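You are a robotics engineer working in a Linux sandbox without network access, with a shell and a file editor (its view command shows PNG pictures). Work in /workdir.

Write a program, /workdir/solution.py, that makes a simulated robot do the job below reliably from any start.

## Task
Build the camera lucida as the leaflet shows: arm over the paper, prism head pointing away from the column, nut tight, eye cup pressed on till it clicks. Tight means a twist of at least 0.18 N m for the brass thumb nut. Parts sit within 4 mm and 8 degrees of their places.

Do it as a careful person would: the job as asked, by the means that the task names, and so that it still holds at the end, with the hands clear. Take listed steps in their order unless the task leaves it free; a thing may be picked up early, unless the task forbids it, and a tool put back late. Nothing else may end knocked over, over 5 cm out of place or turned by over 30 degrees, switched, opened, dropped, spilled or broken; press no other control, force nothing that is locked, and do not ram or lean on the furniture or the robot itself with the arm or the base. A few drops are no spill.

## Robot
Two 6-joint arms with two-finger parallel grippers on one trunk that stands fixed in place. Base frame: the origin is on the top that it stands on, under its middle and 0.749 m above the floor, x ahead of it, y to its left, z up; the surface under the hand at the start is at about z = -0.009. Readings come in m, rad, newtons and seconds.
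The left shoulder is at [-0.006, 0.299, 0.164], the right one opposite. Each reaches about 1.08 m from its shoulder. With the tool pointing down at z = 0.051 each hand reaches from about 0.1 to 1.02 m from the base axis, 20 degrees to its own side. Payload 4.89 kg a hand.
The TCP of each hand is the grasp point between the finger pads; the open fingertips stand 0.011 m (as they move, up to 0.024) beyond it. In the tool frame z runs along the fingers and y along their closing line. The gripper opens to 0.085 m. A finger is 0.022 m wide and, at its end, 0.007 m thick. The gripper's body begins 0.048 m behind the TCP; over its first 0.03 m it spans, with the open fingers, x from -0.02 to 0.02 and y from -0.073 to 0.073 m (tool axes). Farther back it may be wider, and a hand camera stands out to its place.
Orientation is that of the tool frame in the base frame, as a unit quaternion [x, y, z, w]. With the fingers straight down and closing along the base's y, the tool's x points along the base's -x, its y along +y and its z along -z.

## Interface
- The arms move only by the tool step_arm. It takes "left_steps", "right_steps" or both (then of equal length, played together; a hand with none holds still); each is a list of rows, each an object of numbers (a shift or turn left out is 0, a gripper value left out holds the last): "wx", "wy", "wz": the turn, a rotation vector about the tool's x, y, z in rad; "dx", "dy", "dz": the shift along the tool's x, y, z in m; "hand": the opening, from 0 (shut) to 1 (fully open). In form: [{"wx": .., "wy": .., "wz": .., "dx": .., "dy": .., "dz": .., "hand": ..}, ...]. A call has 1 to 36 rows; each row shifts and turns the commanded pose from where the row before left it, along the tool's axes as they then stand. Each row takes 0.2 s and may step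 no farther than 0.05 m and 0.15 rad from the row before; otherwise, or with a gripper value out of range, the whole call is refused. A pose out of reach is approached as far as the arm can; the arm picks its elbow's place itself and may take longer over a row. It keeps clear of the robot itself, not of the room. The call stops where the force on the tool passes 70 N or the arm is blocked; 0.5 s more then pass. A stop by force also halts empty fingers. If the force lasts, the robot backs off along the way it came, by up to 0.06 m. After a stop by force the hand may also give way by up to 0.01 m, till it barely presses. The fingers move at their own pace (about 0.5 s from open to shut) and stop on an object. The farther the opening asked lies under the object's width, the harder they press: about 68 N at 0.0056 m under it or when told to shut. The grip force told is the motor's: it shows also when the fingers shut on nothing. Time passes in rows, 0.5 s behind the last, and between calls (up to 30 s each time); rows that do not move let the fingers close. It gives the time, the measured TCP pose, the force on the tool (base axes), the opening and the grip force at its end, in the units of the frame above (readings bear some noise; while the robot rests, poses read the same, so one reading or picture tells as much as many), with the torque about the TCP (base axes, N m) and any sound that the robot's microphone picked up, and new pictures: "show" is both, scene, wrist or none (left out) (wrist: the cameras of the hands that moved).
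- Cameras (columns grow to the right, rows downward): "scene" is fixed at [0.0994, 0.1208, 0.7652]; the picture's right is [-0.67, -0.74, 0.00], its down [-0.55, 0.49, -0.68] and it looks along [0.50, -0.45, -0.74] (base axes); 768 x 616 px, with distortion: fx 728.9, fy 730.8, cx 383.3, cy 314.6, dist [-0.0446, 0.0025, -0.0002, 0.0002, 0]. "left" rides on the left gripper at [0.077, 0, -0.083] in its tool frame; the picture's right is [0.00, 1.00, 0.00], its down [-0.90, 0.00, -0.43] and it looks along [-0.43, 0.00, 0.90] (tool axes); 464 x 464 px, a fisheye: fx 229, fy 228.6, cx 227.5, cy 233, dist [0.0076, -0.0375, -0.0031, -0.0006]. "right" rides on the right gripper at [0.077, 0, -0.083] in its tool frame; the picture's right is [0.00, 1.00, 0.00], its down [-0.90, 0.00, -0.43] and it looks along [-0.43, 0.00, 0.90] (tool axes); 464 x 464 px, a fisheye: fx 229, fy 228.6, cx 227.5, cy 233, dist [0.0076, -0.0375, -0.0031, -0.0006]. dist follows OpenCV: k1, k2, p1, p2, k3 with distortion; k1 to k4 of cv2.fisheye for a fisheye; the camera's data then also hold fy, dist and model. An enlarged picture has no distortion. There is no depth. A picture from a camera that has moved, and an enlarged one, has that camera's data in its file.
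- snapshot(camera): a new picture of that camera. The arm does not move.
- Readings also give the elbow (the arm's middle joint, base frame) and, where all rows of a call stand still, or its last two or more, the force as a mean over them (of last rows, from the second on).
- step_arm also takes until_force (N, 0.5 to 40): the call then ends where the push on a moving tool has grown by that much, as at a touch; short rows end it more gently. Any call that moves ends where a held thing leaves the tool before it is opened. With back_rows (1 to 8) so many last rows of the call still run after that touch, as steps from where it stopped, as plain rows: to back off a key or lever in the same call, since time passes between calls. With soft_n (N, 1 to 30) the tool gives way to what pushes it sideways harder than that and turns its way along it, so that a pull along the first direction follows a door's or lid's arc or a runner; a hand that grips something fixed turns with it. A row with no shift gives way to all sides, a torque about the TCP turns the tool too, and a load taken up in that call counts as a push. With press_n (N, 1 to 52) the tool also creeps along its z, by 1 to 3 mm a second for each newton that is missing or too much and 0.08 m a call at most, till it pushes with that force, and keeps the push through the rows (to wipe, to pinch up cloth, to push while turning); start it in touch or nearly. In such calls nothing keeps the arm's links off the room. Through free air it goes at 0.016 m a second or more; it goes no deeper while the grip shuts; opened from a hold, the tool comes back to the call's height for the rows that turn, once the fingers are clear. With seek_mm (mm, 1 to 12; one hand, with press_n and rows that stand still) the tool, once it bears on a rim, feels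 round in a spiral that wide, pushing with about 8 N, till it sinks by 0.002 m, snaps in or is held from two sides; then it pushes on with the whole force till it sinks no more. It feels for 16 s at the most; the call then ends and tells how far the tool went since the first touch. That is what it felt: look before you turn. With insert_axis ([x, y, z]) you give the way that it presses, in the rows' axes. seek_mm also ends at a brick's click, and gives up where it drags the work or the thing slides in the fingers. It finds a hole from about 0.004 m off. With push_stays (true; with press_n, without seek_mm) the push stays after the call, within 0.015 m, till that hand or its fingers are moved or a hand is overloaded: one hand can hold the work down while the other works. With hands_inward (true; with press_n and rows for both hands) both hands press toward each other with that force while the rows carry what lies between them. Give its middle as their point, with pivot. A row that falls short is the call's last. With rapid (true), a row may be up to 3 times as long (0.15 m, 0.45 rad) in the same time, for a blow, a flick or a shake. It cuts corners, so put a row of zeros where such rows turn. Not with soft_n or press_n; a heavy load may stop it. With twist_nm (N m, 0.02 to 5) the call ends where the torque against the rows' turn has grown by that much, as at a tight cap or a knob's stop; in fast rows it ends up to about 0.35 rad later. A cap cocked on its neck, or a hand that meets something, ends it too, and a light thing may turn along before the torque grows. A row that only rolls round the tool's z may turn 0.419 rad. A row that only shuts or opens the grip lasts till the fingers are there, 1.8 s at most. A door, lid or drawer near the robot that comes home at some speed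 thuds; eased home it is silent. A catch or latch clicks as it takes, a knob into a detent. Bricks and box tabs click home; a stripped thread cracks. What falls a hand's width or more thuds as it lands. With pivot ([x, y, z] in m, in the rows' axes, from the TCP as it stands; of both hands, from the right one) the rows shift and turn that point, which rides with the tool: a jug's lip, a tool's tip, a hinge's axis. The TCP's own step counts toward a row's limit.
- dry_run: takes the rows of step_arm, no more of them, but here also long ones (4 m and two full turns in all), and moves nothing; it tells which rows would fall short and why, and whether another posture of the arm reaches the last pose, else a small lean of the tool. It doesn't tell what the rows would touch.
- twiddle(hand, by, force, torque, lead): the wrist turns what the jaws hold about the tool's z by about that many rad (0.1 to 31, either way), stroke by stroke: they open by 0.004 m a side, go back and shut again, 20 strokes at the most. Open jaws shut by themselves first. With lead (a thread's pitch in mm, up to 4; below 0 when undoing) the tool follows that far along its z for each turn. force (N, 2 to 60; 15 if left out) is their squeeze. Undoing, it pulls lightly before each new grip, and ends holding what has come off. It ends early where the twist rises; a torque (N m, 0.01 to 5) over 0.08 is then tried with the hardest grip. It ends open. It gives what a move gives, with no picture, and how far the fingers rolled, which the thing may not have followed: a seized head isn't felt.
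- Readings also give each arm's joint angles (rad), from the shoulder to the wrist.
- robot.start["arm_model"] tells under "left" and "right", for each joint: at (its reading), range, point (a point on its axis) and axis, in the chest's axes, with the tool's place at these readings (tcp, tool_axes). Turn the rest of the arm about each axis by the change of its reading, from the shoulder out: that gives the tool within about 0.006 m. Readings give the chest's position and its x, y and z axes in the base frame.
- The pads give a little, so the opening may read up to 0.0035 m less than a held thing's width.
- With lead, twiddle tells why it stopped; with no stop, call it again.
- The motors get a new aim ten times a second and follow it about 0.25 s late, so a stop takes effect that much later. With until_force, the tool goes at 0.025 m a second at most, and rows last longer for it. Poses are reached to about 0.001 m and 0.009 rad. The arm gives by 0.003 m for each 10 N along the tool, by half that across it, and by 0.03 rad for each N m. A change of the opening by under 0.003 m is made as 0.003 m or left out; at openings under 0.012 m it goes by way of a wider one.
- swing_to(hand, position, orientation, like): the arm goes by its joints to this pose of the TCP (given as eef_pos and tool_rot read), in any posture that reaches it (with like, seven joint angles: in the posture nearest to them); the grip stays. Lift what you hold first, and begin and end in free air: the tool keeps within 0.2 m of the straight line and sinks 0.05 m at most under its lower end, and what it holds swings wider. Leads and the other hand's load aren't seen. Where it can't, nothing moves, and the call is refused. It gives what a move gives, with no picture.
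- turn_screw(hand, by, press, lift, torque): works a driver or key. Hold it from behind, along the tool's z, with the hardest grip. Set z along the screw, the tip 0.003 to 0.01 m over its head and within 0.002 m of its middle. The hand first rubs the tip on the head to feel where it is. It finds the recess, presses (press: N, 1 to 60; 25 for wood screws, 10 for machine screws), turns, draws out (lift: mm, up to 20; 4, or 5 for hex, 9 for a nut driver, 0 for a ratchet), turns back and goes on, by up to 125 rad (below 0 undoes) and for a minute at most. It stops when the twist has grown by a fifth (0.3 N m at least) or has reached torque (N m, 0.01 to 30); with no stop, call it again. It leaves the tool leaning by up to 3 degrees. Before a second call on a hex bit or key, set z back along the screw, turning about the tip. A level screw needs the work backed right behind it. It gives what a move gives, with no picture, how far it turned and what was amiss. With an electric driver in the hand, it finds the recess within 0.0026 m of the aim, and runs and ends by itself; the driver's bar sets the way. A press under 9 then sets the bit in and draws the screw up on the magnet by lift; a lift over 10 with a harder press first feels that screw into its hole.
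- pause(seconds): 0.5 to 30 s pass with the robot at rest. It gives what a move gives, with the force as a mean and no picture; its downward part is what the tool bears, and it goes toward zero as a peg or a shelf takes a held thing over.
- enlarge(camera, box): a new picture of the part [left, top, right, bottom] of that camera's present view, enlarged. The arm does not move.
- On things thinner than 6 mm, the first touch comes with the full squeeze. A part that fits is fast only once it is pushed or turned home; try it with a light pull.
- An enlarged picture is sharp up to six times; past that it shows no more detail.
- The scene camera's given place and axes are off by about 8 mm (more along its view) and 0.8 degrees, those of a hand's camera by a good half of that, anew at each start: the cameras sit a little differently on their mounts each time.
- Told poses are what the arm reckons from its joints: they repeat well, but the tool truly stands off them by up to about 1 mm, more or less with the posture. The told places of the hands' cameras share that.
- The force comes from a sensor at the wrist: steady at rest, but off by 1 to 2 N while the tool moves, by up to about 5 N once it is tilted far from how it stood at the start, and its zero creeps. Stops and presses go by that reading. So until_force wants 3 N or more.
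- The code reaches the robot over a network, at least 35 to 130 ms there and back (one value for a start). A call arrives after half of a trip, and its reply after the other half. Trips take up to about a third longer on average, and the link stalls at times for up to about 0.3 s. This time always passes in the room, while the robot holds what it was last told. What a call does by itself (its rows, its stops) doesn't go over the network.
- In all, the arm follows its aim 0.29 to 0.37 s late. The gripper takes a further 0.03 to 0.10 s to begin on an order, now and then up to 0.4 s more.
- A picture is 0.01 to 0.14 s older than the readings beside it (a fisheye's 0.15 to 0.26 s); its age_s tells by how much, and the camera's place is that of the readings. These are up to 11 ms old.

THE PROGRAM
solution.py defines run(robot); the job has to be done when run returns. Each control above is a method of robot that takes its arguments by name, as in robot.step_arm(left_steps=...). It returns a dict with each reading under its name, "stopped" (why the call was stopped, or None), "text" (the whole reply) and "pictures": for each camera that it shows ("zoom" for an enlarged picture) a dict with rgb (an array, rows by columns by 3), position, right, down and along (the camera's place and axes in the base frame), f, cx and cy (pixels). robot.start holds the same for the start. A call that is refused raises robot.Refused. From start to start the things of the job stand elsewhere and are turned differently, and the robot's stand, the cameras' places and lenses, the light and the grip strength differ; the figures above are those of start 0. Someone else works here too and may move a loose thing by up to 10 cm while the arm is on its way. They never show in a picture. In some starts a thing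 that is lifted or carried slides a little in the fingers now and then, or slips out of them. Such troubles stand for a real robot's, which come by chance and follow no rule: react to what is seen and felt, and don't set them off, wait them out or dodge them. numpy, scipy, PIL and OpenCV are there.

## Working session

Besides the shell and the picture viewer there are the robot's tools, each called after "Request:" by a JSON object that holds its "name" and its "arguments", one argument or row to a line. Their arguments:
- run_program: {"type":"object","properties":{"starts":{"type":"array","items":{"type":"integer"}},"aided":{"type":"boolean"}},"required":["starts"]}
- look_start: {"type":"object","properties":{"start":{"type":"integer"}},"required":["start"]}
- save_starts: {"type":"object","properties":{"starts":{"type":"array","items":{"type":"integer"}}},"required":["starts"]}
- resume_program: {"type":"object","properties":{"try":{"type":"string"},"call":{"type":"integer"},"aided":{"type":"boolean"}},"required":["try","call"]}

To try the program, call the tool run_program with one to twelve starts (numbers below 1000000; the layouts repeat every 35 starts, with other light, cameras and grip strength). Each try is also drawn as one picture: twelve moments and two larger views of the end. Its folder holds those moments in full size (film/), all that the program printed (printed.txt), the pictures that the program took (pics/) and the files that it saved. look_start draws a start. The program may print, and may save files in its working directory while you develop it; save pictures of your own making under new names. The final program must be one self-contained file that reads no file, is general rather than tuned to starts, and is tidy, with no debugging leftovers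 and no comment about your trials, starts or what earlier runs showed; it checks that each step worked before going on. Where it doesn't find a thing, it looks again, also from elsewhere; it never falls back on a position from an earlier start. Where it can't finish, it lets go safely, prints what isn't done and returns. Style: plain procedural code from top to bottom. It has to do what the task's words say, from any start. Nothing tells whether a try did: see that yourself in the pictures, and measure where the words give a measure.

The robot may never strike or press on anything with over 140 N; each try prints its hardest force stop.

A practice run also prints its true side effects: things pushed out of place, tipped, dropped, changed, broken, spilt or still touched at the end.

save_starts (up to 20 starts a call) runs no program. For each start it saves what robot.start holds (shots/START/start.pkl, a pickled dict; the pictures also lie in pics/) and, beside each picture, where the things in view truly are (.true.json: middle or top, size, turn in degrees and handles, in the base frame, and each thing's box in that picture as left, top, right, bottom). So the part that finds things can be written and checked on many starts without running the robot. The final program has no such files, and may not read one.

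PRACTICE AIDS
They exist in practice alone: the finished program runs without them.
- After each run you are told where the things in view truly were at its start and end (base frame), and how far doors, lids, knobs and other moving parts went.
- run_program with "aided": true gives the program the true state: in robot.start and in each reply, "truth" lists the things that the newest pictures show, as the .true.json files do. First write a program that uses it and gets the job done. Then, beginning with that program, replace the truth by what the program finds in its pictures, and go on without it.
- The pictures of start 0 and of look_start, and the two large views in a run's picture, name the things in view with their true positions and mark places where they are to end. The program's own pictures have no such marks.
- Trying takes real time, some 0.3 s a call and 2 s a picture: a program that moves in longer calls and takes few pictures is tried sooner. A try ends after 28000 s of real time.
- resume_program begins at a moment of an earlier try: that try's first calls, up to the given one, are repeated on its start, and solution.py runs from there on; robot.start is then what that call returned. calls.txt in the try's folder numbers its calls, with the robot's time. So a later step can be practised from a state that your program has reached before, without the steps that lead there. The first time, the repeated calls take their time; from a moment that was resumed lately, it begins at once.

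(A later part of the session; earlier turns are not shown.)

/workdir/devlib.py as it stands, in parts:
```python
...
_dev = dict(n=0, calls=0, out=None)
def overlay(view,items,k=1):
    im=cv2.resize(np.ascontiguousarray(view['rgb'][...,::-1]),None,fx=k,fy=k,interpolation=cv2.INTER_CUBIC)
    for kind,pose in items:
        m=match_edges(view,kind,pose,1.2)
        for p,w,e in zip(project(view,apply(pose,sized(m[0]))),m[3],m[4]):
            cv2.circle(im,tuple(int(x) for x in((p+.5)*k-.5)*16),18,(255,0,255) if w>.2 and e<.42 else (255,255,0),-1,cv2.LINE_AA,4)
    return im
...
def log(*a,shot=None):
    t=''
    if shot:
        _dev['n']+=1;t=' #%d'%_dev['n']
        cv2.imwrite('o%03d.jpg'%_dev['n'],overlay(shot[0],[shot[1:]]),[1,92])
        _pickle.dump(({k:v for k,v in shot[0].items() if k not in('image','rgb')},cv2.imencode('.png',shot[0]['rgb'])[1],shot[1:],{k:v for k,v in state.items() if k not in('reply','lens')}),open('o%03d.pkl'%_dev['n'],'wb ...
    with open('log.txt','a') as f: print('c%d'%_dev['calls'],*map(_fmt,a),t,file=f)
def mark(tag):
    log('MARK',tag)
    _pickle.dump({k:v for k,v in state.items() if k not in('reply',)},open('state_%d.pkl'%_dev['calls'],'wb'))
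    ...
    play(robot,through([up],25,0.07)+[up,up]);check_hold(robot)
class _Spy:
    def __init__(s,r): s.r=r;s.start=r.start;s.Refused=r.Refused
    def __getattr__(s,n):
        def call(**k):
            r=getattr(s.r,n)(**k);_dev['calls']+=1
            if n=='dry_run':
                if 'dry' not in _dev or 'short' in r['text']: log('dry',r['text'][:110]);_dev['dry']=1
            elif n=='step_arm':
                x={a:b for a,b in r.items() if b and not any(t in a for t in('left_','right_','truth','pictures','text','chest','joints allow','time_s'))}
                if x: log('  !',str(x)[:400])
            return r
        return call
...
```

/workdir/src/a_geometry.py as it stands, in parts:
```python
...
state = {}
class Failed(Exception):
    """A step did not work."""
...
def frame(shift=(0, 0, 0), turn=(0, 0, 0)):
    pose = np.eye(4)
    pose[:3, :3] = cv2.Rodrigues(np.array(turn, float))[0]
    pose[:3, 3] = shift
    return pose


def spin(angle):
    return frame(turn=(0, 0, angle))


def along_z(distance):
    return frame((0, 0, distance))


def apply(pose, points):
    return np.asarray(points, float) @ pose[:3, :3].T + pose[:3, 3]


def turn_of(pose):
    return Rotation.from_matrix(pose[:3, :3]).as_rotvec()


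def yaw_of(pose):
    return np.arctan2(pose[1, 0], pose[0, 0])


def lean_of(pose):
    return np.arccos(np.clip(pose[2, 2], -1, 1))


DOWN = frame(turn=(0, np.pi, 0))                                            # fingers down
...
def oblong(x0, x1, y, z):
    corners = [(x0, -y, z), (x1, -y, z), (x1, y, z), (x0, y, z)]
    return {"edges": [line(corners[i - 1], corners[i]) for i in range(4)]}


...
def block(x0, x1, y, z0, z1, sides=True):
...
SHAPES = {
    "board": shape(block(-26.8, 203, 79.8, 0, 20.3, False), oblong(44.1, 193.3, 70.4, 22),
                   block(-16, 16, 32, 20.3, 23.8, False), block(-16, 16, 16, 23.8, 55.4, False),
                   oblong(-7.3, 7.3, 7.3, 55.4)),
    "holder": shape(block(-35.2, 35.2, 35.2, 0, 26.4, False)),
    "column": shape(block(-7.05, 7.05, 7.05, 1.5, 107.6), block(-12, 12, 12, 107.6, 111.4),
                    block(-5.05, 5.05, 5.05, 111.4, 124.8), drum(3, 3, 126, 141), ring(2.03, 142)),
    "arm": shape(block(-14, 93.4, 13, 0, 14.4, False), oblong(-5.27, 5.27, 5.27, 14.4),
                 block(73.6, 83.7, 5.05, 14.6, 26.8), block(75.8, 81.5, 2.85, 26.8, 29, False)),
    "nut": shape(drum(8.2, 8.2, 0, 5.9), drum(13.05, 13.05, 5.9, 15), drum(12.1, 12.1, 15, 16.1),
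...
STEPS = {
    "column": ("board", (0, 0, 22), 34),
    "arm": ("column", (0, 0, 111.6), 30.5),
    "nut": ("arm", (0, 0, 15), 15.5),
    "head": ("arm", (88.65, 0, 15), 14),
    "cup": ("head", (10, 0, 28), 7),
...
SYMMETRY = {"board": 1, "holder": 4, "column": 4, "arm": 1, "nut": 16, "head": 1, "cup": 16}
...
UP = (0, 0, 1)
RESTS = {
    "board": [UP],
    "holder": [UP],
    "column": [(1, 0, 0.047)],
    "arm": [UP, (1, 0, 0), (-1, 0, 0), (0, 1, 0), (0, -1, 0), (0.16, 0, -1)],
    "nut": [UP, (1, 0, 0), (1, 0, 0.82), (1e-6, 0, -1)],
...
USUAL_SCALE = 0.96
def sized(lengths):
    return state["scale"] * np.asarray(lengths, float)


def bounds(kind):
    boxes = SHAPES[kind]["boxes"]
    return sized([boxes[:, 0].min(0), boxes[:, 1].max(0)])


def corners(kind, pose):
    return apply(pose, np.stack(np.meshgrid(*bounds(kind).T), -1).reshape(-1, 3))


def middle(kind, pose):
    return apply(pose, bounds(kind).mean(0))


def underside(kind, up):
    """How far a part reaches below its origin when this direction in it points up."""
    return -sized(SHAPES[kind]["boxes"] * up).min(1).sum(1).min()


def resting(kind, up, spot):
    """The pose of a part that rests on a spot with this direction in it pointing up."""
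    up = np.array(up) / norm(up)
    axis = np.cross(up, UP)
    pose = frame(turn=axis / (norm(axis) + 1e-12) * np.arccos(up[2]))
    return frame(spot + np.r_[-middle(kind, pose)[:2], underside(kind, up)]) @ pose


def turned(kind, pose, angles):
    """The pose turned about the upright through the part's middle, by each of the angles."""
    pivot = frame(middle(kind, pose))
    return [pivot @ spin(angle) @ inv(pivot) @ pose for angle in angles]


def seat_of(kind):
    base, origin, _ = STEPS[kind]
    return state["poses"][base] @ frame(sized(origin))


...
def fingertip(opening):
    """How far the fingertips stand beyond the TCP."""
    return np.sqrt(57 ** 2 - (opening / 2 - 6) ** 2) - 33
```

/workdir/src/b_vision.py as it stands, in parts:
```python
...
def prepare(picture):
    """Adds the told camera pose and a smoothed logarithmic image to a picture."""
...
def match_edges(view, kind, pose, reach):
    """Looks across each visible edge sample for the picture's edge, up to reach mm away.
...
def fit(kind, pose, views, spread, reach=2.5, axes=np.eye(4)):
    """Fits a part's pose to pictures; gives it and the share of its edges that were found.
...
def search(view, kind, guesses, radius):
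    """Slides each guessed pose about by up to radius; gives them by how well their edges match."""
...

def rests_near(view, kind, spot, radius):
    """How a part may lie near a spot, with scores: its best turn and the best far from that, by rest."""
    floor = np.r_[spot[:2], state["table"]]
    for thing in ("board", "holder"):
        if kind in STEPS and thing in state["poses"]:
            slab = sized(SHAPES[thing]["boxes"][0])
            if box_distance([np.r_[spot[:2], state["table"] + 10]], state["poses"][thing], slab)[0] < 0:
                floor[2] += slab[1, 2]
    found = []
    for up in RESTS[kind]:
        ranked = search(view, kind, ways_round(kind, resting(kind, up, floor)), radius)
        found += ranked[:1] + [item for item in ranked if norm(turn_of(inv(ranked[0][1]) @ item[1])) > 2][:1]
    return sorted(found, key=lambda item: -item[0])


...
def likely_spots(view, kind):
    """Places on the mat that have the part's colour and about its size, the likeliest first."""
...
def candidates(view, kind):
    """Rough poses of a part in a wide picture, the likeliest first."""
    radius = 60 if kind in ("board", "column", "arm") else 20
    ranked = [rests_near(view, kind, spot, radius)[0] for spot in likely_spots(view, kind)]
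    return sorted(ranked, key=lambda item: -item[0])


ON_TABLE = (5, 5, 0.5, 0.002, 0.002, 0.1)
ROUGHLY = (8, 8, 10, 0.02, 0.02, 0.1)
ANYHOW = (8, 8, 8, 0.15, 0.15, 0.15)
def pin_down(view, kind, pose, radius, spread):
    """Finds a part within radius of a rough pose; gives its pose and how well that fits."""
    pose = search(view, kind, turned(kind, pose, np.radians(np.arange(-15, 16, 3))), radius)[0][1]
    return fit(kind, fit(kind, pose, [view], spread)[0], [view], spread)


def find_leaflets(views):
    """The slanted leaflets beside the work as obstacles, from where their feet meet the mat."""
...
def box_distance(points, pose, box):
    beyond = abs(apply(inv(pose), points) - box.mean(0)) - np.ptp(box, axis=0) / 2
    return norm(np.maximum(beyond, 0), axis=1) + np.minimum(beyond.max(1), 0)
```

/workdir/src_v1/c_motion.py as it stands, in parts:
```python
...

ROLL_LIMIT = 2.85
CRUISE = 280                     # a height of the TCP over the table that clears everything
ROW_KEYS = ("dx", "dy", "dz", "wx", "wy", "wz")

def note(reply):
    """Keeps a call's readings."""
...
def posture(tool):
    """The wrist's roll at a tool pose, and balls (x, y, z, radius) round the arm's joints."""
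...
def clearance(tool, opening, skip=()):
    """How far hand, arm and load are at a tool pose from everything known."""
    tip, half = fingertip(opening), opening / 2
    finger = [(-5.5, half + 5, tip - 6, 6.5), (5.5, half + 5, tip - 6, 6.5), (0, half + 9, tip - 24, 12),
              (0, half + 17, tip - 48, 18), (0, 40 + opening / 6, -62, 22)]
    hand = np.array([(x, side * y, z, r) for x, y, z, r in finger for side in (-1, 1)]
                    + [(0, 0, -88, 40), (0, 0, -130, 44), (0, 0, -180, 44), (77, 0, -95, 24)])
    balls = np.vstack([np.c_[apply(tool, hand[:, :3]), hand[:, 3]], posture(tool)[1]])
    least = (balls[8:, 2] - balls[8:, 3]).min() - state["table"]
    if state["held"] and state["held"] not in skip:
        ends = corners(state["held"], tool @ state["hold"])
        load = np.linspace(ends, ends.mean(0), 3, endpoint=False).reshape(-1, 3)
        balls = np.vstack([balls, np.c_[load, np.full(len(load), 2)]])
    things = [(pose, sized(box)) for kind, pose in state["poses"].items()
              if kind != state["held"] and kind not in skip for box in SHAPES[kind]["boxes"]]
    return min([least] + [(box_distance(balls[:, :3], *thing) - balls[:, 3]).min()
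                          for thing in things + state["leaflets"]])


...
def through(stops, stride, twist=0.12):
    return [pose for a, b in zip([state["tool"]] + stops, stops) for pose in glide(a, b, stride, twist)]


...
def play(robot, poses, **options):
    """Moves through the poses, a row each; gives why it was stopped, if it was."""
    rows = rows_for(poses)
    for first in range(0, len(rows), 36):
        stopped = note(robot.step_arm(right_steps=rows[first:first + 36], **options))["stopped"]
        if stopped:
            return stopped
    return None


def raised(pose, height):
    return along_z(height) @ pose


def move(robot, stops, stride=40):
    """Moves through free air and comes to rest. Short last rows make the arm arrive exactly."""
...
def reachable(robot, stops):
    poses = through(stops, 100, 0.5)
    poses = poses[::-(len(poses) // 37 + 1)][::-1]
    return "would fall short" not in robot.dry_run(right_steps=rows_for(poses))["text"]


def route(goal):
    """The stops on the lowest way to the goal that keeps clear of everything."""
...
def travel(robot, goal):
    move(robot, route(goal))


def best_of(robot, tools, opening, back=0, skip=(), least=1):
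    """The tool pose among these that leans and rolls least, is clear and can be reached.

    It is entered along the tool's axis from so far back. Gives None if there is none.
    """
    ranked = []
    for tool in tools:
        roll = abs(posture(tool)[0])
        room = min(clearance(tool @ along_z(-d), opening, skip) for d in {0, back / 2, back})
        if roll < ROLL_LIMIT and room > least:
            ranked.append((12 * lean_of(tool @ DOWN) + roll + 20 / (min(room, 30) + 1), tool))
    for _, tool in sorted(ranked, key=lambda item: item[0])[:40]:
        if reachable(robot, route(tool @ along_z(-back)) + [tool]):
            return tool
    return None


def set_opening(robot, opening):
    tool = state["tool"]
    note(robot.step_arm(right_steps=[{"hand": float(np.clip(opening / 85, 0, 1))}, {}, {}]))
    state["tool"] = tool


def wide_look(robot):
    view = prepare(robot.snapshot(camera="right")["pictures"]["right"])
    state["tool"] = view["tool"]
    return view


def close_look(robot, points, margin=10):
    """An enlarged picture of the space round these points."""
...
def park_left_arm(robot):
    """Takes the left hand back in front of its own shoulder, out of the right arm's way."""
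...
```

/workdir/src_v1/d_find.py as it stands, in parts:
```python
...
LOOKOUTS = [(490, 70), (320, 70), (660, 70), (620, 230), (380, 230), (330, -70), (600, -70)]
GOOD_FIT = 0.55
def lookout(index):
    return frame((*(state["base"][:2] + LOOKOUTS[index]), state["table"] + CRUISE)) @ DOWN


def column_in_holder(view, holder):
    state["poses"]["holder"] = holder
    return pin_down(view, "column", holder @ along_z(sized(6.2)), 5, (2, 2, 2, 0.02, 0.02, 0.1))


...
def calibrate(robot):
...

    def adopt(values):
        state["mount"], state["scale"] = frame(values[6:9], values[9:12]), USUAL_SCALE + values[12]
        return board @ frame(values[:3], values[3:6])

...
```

View /workdir/m1.png

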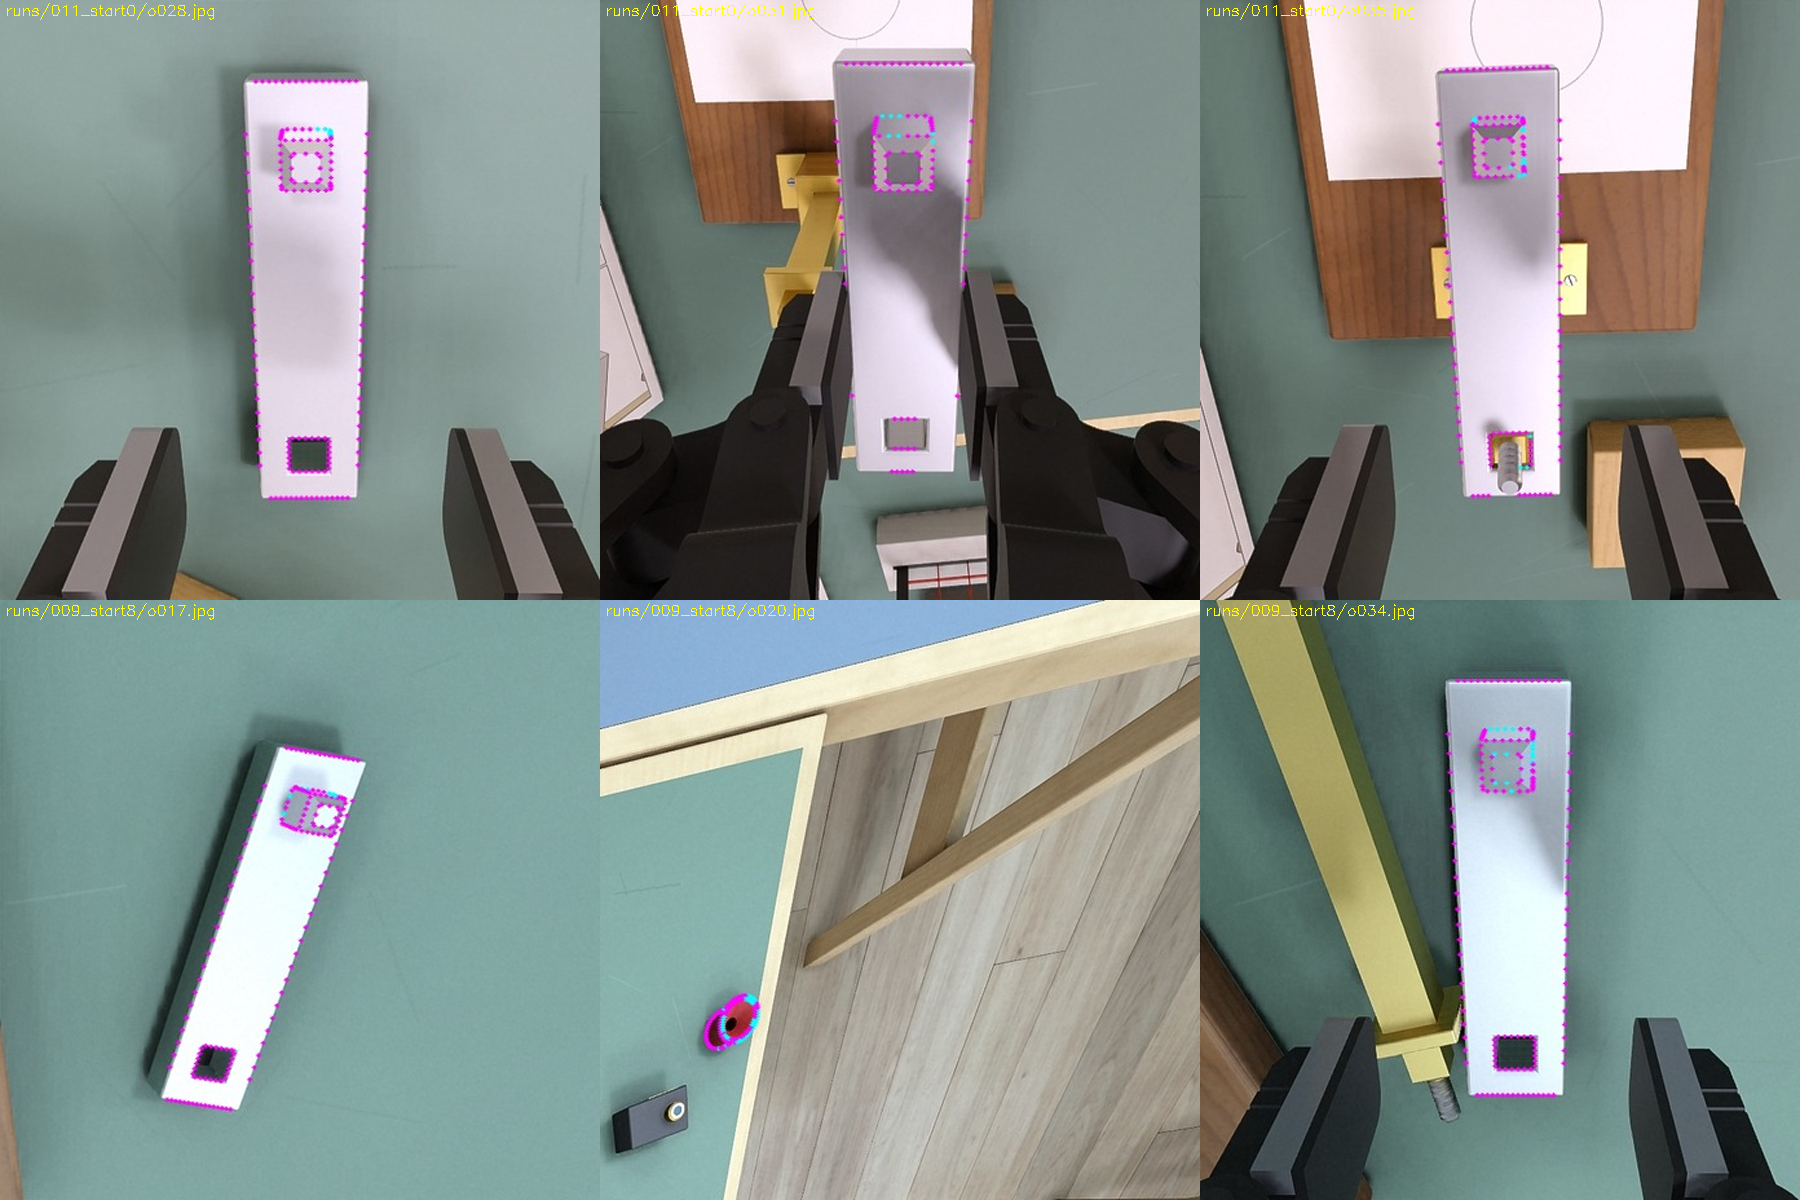

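```bash
cd /workdir && python3 - <<'E'
p='/workdir/src/a_geometry.py'; s=open(p).read()
s=s.replace('''block(-14, 93.4, 13, 0, 14.4, False), oblong(-5.27, 5.27, 5.27, 14.4),
''','''block(-14, 93.4, 13, 0.3, 14.4), oblong(-5.27, 5.27, 5.27, 14.4), oblong(-5.27, 5.27, 5.27, 0.3),
''')
open(p,'w').write(s)
p='/workdir/src/c_motion.py'; s=open(p).read()
s=s.replace('''    least = (balls[8:, 2] - balls[8:, 3]).min() - state["table"]
''','''    floor = state["table"] - 5 + 130 * (balls[:, 0] > state["far end"]) * (balls[:, 3] > 50)
    least = (balls[:, 2] - balls[:, 3] - floor)[8:].min()
''')
s=s.replace('''        load = np.linspace(ends''','''        least = min(least, ends[:, 2].min() - state["table"])
        load = np.linspace(ends''')
a=s.index('def best_of'); b=s.index('def set_opening')
s=s[:a]+'''def workable(robot, tools, opening, way_in=(0, 0, 0), skip=(), least=1):
    """Yields those of the tool poses that are clear and in reach, the straightest and roomiest first.

    way_in is the shift from each to where the hand comes from.
    """
    ranked = []
    for tool in tools:
        roll, balls = posture(tool)
        if abs(roll) < ROLL_LIMIT and norm(balls[0][:2] - state["base"][:2]) > NEAREST_WRIST:
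            room = min(clearance(frame(k * np.array(way_in)) @ tool, opening, skip) for k in (0, 0.5, 1))
            if room > least:
                ranked.append((8 * lean_of(tool @ DOWN) + abs(roll) + 30 / (min(room, 30) + 1), tool))
    for _, tool in sorted(ranked, key=lambda item: item[0])[:30]:
        if reachable(robot, route(frame(way_in) @ tool) + [tool]):
            yield tool


'''+s[b:]
s=s.replace('''ROLL_LIMIT = 2.85
''','''ROLL_LIMIT = 2.85
NEAREST_WRIST = 200              # how near the wrist can come to the arm's first axis
''')
open(p,'w').write(s)

p='/workdir/src/d_find.py'; s=open(p).read()
a=s.index('def column_in_holder'); b=s.index('    def adopt')
s=s[:a]+'''def features(kind, pose):
    """Points round what is worth seeing of a part."""
    if kind == "board":
        return apply(pose, sized([(x, y, z) for x in (-27, 70) for y in (-80, 80) for z in (22, 56)]))
    return corners(kind, pose)


def best_fit(kind, rough, views):
    """The pose near a rough one, or the way of resting near it, that fits these pictures best."""
    if kind not in STEPS:
        spread = ON_TABLE if state["calibrated"] else ROUGHLY
        return fit(kind, pin_down(views[0], kind, rough, 15, spread)[0], views, spread)
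    guesses = [rough, search(views[0], kind, [rough], 12)[0][1]]
    if middle(kind, rough)[2] < state["table"] + 60:
        guesses += [pose for _, pose in rests_near(views[0], kind, middle(kind, rough), 20)[:8]]
    fits = [fit(kind, guess, views, ANYHOW if len(views) > 1 else ROUGHLY) for guess in guesses]
    log("  fits", [f[1] for f in fits])
    return max(fits, key=lambda item: item[1])


def spot(robot, view, kind):
    """Looks for a part in a wide picture and confirms it in an enlarged one."""
    guesses = [pose for score, pose in candidates(view, kind)[:3] if score > 0.27]
    if kind == "column" and "holder" in state["poses"]:
        guesses.insert(0, state["poses"]["holder"] @ along_z(sized(5.5)))
    for rough in guesses:
        close = close_look(robot, features(kind, rough))
        pose, quality = best_fit(kind, rough, [close])
        log("spot", kind, quality, pose, shot=([close], kind, pose))
        if quality > GOOD_FIT:
            state["poses"][kind] = pose
            return


def survey(robot, kinds, at_least=0):
    """Goes from lookout to lookout till all these parts are found; gives the pictures."""
    for kind in kinds:
        state["poses"].pop(kind, None)
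    views = []
    for index in range(len(LOOKOUTS)):
        travel(robot, lookout(index))
        views.append(wide_look(robot))
        for kind in kinds:
            if kind not in state["poses"]:
                spot(robot, views[-1], kind)
        missing = [kind for kind in kinds if kind not in state["poses"]]
        if not missing and len(views) >= at_least:
            return views
    raise Failed("not found: " + ", ".join(missing))


def go_round(robot, point, angles):
    """Takes the hand to each (roll, lean, distance) over a point, or as near as is clear, and yields there."""
    inward = (lookout(0)[:3, 3] - point) * (1, 1, 0)
    for roll, lean, distance in angles:
        for aside, farther in sorted(product((0, 45, 90, 135), (0, 40, 80, 130)), key=sum):
            over = frame(point + aside * inward / max(norm(inward), 1)) @ DOWN
            tool = over @ spin(roll - posture(over)[0]) @ frame(turn=(0, lean, 0)) @ along_z(-distance - farther)
            if list(workable(robot, [tool], state["opening"], least=20)):
                travel(robot, tool)
                yield
                break


def examine(robot, *kinds):
    """Looks at parts from three sides and fits them anew; tells whether all of them are there."""
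    points = corners(kinds[0], state["poses"][kinds[0]])
    top = np.r_[points.mean(0)[:2], points[:, 2].max()]
    views = [[close_look(robot, features(kind, state["poses"][kind]), 20) for kind in kinds]
             for _ in go_round(robot, top, [(roll, 0, 80) for roll in (-2, 0, 2)])]
    found = len(views) > 1
    for kind, own in zip(kinds, zip(*views)):
        pose, quality = best_fit(kind, state["poses"][kind], own)
        log("examine", kind, quality, pose, "change", inv(state["poses"][kind]) @ pose, shot=(own, kind, pose))
        if quality > GOOD_FIT:
            state["poses"][kind] = pose
        else:
            found = False
    return found


def calibrate(robot):
    """Measures the camera's true mount, the table's height and the kit's size on the board."""
    board = state["poses"]["board"]
    angles = [(0, 0, 150), (-2.4, 0, 50), (-0.8, 0, 50), (0.8, 0, 50), (2.4, 0, 50), (1.57, -0.5, 50), (0, 0.4, 50)]
    views, matches = [], []
    for _ in go_round(robot, apply(board, sized((0, 0, 56))), angles):
        view = close_look(robot, features("board", board))
        pose, quality = pin_down(view, "board", board, 30, ROUGHLY)
        log("calib view", quality, pose, shot=([view], "board", pose))
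        if quality > GOOD_FIT:
            views.append(view)
            matches.append(match_edges(view, "board", pose, 0.6))
    if len(views) < 5:
        raise Failed("the board was not seen well enough to calibrate the camera")

'''+s[b:]
open(p,'w').write(s)

p='/workdir/src/b_vision.py'; s=open(p).read()
s=s.replace('''for spot in likely_spots(view, kind)]
''','''for spot in likely_spots(view, kind)
              if kind != "holder" or floor_at(spot) == state["table"]]
''')
a=s.index('def rests_near'); b=s.index('    found = []\n    for up in')
s=s[:a]+'''def floor_at(spot):
    """The height of the table at a spot, or of the board or the holder where these stand."""
    for kind in ("board", "holder"):
        slab = sized(SHAPES[kind]["boxes"][0])
        if kind in state["poses"] and box_distance([(*spot[:2], state["table"] + 10)], state["poses"][kind], slab) < 0:
            return state["table"] + slab[1, 2]
    return state["table"]


def rests_near(view, kind, spot, radius):
    """How a part may lie near a spot, with scores: for each rest its best turn and the best opposite one."""
    floor = np.r_[spot[:2], floor_at(spot) if kind in STEPS else state["table"]]
'''+s[b:]
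open(p,'w').write(s)

p='/workdir/devlib.py'; s=open(p).read()
a=s.index("        cv2.imwrite('o%03d.jpg'%_dev['n'],overlay"); b=s.index("    with open('log.txt'")
s=s[:a]+'''        cv2.imwrite('o%03d.jpg'%_dev['n'],np.hstack([cv2.resize(overlay(v,[shot[1:]]),(640,640)) for v in shot[0]]),[1,90])
        _pickle.dump(([({k:x for k,x in v.items() if k not in('image','rgb')},cv2.imencode('.jpg',v['rgb'],[1,97])[1]) for v in shot[0]],shot[1:],{k:v for k,v in state.items() if k not in('reply','lens')}),open('o%03d.pkl'%_dev['n'],'wb'))
'''+s[b:]
s=s.replace("print('c%d'%_dev['calls'],","print('c%d t%.0f'%(_dev['calls'],_dev.get('t',0)),")
s=s.replace("_dev['calls']+=1\n","_dev['calls']+=1;_dev['t']=r.get('time_s') or _dev.get('t',0)\n")
s=s.replace("'joints allow','time_s'))}\n                if x: log('  !',str(x)[:400])","'joints allow','time_s','stopped in'))}\n                if x and 'as much as was asked' not in str(x) or 'heard' in x: log('  !',str(x)[:300])")
s=s.replace("class _Spy:",'''def load_shot(f):
    vs,(kind,pose),st=_pickle.load(open(f,'rb'));state.clear();state.update(st)
    return [dict(prepare(dict(v,rgb=cv2.imdecode(b,1))),opening=v['opening']) for v,b in vs],kind,pose
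class _Spy:''')
open(p,'w').write(s)
E
cat > src/e_work.py <<'E'
# ---------------------------------------------------------------- picking and placing

# The grips on each part: the point between the pads, the turn that brings y onto the closing
# line, the width there, and the tilts about that line in degrees (0 comes from the part's top).
ALL_ROUND = range(-165, 181, 15)
GRIPS = {
    "column": [((0, 0, 103), (0, 0, 0), 24, (0, 15, 30)), ((0, 0, 64), (0, 0, 0), 14.1, (45, 60, 75, 90))],
    "arm": [((34, 0, 7.5), (0, 0, 0), 26, ALL_ROUND), ((30, 0, 7.5), (np.pi / 2, 0, 0), 15, ALL_ROUND)],
    "nut": [((0, 0, 10), (0, 0, 0), 26, range(0, 181, 15))],
    "head": [((-2, 0, 13.5), (0, 0, 0), 30, ALL_ROUND), ((0, 0, 13.5), (0, 0, np.pi / 2), 44, ALL_ROUND)],
    "cup": [((0, 0, 9), (0, 0, 0), 26, range(0, 181, 15))],
}
IN_HAND = (3, 0.3, 3, 0.004, 0.08, 0.01)
GAP = 14                         # how much wider than a part the fingers open
LIFT = 45


def grips(kind, goal_up):
    """Yields the width and the tool poses, in the part's frame, of each grip that suits both the
    part's present rest and one with goal_up pointing up; the fingertips stay off the ground in both."""
    ups = np.array([state["poses"][kind][2, :3], goal_up])
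    spins = [spin(2 * np.pi * k / SYMMETRY[kind]) for k in range(SYMMETRY[kind])]
    for point, turn, width, tilts in GRIPS[kind]:
        heights = ups @ sized(point) + [underside(kind, up) for up in ups]
        tools = []
        for way, tilt, flip in product(spins, np.radians(tilts), (0, np.pi)):
            tool = way @ frame(sized(point), turn) @ frame(turn=(0, tilt, 0)) @ DOWN @ spin(flip)
            x, y, z = (ups @ tool[:3, :3]).T
            if abs(y).max() < 0.35 and z.max() < 0.1 and not any(np.allclose(tool[:3, :3], t[:3, :3]) for t in tools):
                room = (heights - 2 - 11 * abs(x) - (width / 2 + GAP) * abs(y)) / np.maximum(-z, 0.1)
                tools.append(tool @ along_z(min(6.5, *room) - fingertip(sized(width))))
        yield sized(width), tools


def free_spots(kind):
    """Roomy spots on the table, among the places where the kit lay."""
    spots = np.mean(list(combinations_with_replacement(state["places"], 3)), 1)
    spots[:, 2] = state["table"]
    things = [(pose, bounds(other)) for other, pose in state["poses"].items() if other != kind]
    room = np.min([box_distance(spots, *thing) for thing in things + state["leaflets"]], 0)
    merit = np.minimum(room, 110) - norm(spots[:, :2] - lookout(0)[:2, 3], axis=1) / 5
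    return spots[np.argsort(-merit)[:3]]


def goals_for(kind):
    """Yields where a part may go next, best first: (equal poses, depth to slide in, greatest lean)."""
    ways = 2 * np.pi * np.arange(SYMMETRY[kind]) / SYMMETRY[kind]
    yield [seat_of(kind) @ spin(a) for a in ways], sized(STEPS[kind][2]), 1.65 if kind == "column" else 0.6
    for up, free in product(RESTS[kind], free_spots(kind)):
        yield turned(kind, resting(kind, up, free), np.radians(range(0, 360, 30))), 0, 1.3


def plan(robot, kind):
    """Chooses a grip and a goal for a part: its seat, or else a handier rest on the table."""
    pose = state["poses"][kind]
    for goals, depth, most in goals_for(kind):
        for width, tools in grips(kind, goals[0][2, :3]):
            tools = [pose @ tool for tool in tools if lean_of(goals[0] @ tool @ DOWN) < most]
            for tool in workable(robot, tools, width + GAP, (0, 0, LIFT), [kind], 0.5):
                ends = [goal @ inv(pose) @ tool for goal in goals]
                for end in workable(robot, ends, width + GAP, (0, 0, depth + 22), [kind], 0.5):
                    log("plan", kind, "depth", depth, "width", width, "tool", tool, "end", end, "rolls", posture(tool)[0], posture(end)[0])
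                    return tool, width, end @ inv(tool) @ pose, depth
    raise Failed(f"there is no way to grip the {kind}")


def check_hold(robot):
    """Sees how the held part sits in the fingers."""
    kind = state["held"]
    view = close_look(robot, corners(kind, state["tool"] @ state["hold"]), 20)
    tool = view["tool"]
    slides = [frame((x, 0, z), (0, tilt, 0)) for x, z, tilt in product((0, -4, 4), (0, 4), (0, -0.15, 0.15))]
    fits = []
    for slide in slides:
        fits.append(fit(kind, tool @ slide @ state["hold"], [view], IN_HAND, axes=tool))
        if fits[0][1] > 0.75:
            break
    pose, quality = max(fits, key=lambda item: item[1])
    log("hold", kind, quality, fits[0][1], "opening", state["opening"], "change", inv(tool) @ pose @ inv(state["hold"]), shot=([view], kind, pose))
    if quality < 0.5:
        raise Failed(f"the {kind} is not in the fingers as it should be")
    state["hold"], state["poses"][kind] = inv(tool) @ pose, pose


def feel(robot, goal, force):
    """Goes slowly to the goal; tells whether a touch stopped it."""
    return bool(play(robot, through([goal], 4.5) + [goal, goal], until_force=force))


def surround(robot, kind, tool, width):
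    """Brings the open fingers round a part."""
    set_opening(robot, width + GAP)
    top = corners(kind, state["poses"][kind])[:, 2].max()
    travel(robot, tool @ along_z(-max(LIFT, top - tool[2, 3] + 35)))
    if feel(robot, tool, 12):
        raise Failed(f"the fingers met something on their way to the {kind}")


def pick(robot, kind, tool, width):
    surround(robot, kind, tool, width)
    set_opening(robot, width - (2.5 if kind == "cup" else 7))
    state.update(held=kind, hold=inv(tool) @ state["poses"][kind])
    check_hold(robot)
    move(robot, [raised(tool, LIFT)])
    check_hold(robot)


def lower(robot, goal, depth):
    """Brings the held part down on its goal till it rests there."""
    kind = state["held"]
    travel(robot, raised(goal, depth + 22) @ inv(state["hold"]))
    check_hold(robot)
    move(robot, [goal @ along_z(depth + 6) @ inv(state["hold"]) if depth else raised(goal, 6) @ inv(state["hold"])])
    check_hold(robot)
    feel(robot, raised(goal, -4) @ inv(state["hold"]), 5)
    gap = (state["tool"] @ state["hold"] - goal)[2, 3]
    log("down", gap, inv(goal) @ state["tool"] @ state["hold"], state["reply"]["right_contact_force"])


def let_go(robot):
    """Opens the fingers and draws them back."""
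    set_opening(robot, state["opening"] + GAP)
    state["held"] = None
    move(robot, [state["tool"] @ along_z(-60)], 20)
    set_opening(robot, 85)


def misfit(kind):
    """How far a part is from its seat: sideways, upward and in angle."""
    off = inv(seat_of(kind)) @ state["poses"][kind]
    way = 2 * np.pi / SYMMETRY[kind]
    angle = lean_of(off) if SYMMETRY[kind] > 4 else norm(turn_of(off @ spin(-way * round(yaw_of(off) / way))))
    log("misfit", kind, off)
    return norm(off[:2, 3]), off[2, 3], angle


def from_the_top(robot, kind):
    pose = frame(state["poses"][kind][:3, 3])
    width, tools = next(grips(kind, UP))
    tools = [pose @ tool for tool in tools if lean_of(tool @ DOWN) < 0.1]
    for tool in workable(robot, tools, width + GAP, (0, 0, LIFT), STEPS):
        surround(robot, kind, tool, width)
        return width
    raise Failed(f"the {kind} is out of reach")


def tighten(robot):
    from_the_top(robot, "nut")
    for _ in range(5):
        note(robot.twiddle(hand="right", by=25, force=20, torque=0.3, lead=1.0))
        log("twiddle", state["reply"], inv(seat_of("nut")) @ state["tool"])
        if state["reply"]["stopped"]:
            break
    let_go(robot)


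def press(robot):
    width = from_the_top(robot, "cup")
    set_opening(robot, width - 7)
    for force in (10, 20, 30, 40, 50):
        note(robot.step_arm(right_steps=[{}] * 8, press_n=force))
        log("press", force, state["reply"], inv(seat_of("cup")) @ state["tool"])
        if "click" in str(state["reply"].get("heard")):
            break
    let_go(robot)


def mount(robot, kind):
    base = STEPS[kind][0]
    for _ in range(5):
        if kind not in state["poses"] or not examine(robot, kind):
            survey(robot, [kind])
            continue
        aside, above, angle = misfit(kind)
        if aside < 2.5 and abs(above) < (8 if kind in ("nut", "cup") else 2.5) and angle < 0.1:
            break
        tool, width, goal, depth = plan(robot, kind)
        pick(robot, kind, tool, width)
        lower(robot, goal, depth)
        state["poses"][kind] = raised(seat_of(kind) if depth else goal, (state["tool"] @ state["hold"] - goal)[2, 3])
        let_go(robot)
    else:
        raise Failed(f"the {kind} did not go into place")
    mark("fasten " + kind)
    if kind in ("nut", "cup"):
        tighten(robot) if kind == "nut" else press(robot)
        examine(robot, kind, base, "board")
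        misfit(kind)


def run(robot):
    state.clear()
    state.update(poses={}, leaflets=[], held=None, mount=np.eye(4), scale=USUAL_SCALE, table=-5.0, calibrated=False,
                 lens=robot.start["pictures"]["right"],
                 base=1000 * np.add(robot.start["chest position"], robot.start["arm_model"]["right"]["point"][0]))
    state["far end"] = np.inf
    note(robot.start)
    park_left_arm(robot)
    move(robot, [raised(state["tool"], max(350 - state["tool"][2, 3], 0)), raised(lookout(0), 70)])
    state["leaflets"] = find_leaflets(survey(robot, ["board", "holder", "column"], 3))
    calibrate(robot)
    survey(robot, ["holder", *STEPS])
    state["places"] = [middle(*item) for item in state["poses"].items()]
    state["far end"] = np.max(state["places"], 0)[0]
    for kind in STEPS:
        mark(kind)
        for _ in range(4):
            try:
                mount(robot, kind)
                break
            except Failed as trouble:
                log("FAILED", kind, str(trouble))
                let_go(robot)
        else:
            return


E
python3 - <<'E'
p='/workdir/src/c_motion.py'; s=open(p).read()
s=s.replace('''        if stopped:
            return stopped
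''','''        if stopped and "left the tool" in stopped:
            raise Failed(f"the {state['held']} slipped out of the fingers")
        if stopped:
            return stopped
''')
open(p,'w').write(s)
E
python3 build.py
```

```text
(no output)
```

Request:
{"name": "run_program", "arguments": {
  "starts": [0],
  "aided": true
}}

```text
start 0: the program ran to its end; ended at 402 s after 255 calls; force stops 0; side effects: none; picture: runs/014_start0/film.png
truly, at the start (base frame, m): lucida board middle [0.508, -0.392, 0.017], turned 178.0 degrees; brass column middle [0.701, -0.332, 0.062], turned 179.0 degrees; prism arm middle [0.659, -0.206, 0.004], turned 121.0 degrees; prism head middle [0.293, -0.212, 0.007], turned -25.0 degrees; brass thumb nut middle [0.47, -0.227, -0.002], turned -43.0 degrees; eye cup middle [0.324, -0.407, -0.001], turned 43.0 degrees; leaflet middle [0.537, -0.627, 0.125], turned 180.0 degrees; column holder middle [0.701, -0.332, 0.004], turned 179.0 degrees
truly, at the end (base frame, m): lucida board middle [0.508, -0.392, 0.017], turned 178.0 degrees; brass column middle [0.513, -0.396, 0.032], turned 3.0 degrees; prism arm middle [0.659, -0.206, 0.004], turned 121.0 degrees; prism head middle [0.293, -0.212, 0.007], turned -25.0 degrees; brass thumb nut middle [0.47, -0.227, -0.002], turned -43.0 degrees; eye cup middle [0.324, -0.407, -0.001], turned 43.0 degrees; leaflet middle [0.537, -0.627, 0.125], turned 180.0 degrees; column holder middle [0.701, -0.332, 0.004], turned 179.0 degrees; grid pane middle [0.905, -0.317, 0.048], turned -84.0 degrees; pane holder middle [0.903, -0.317, 0.003], turned -174.0 degrees
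```

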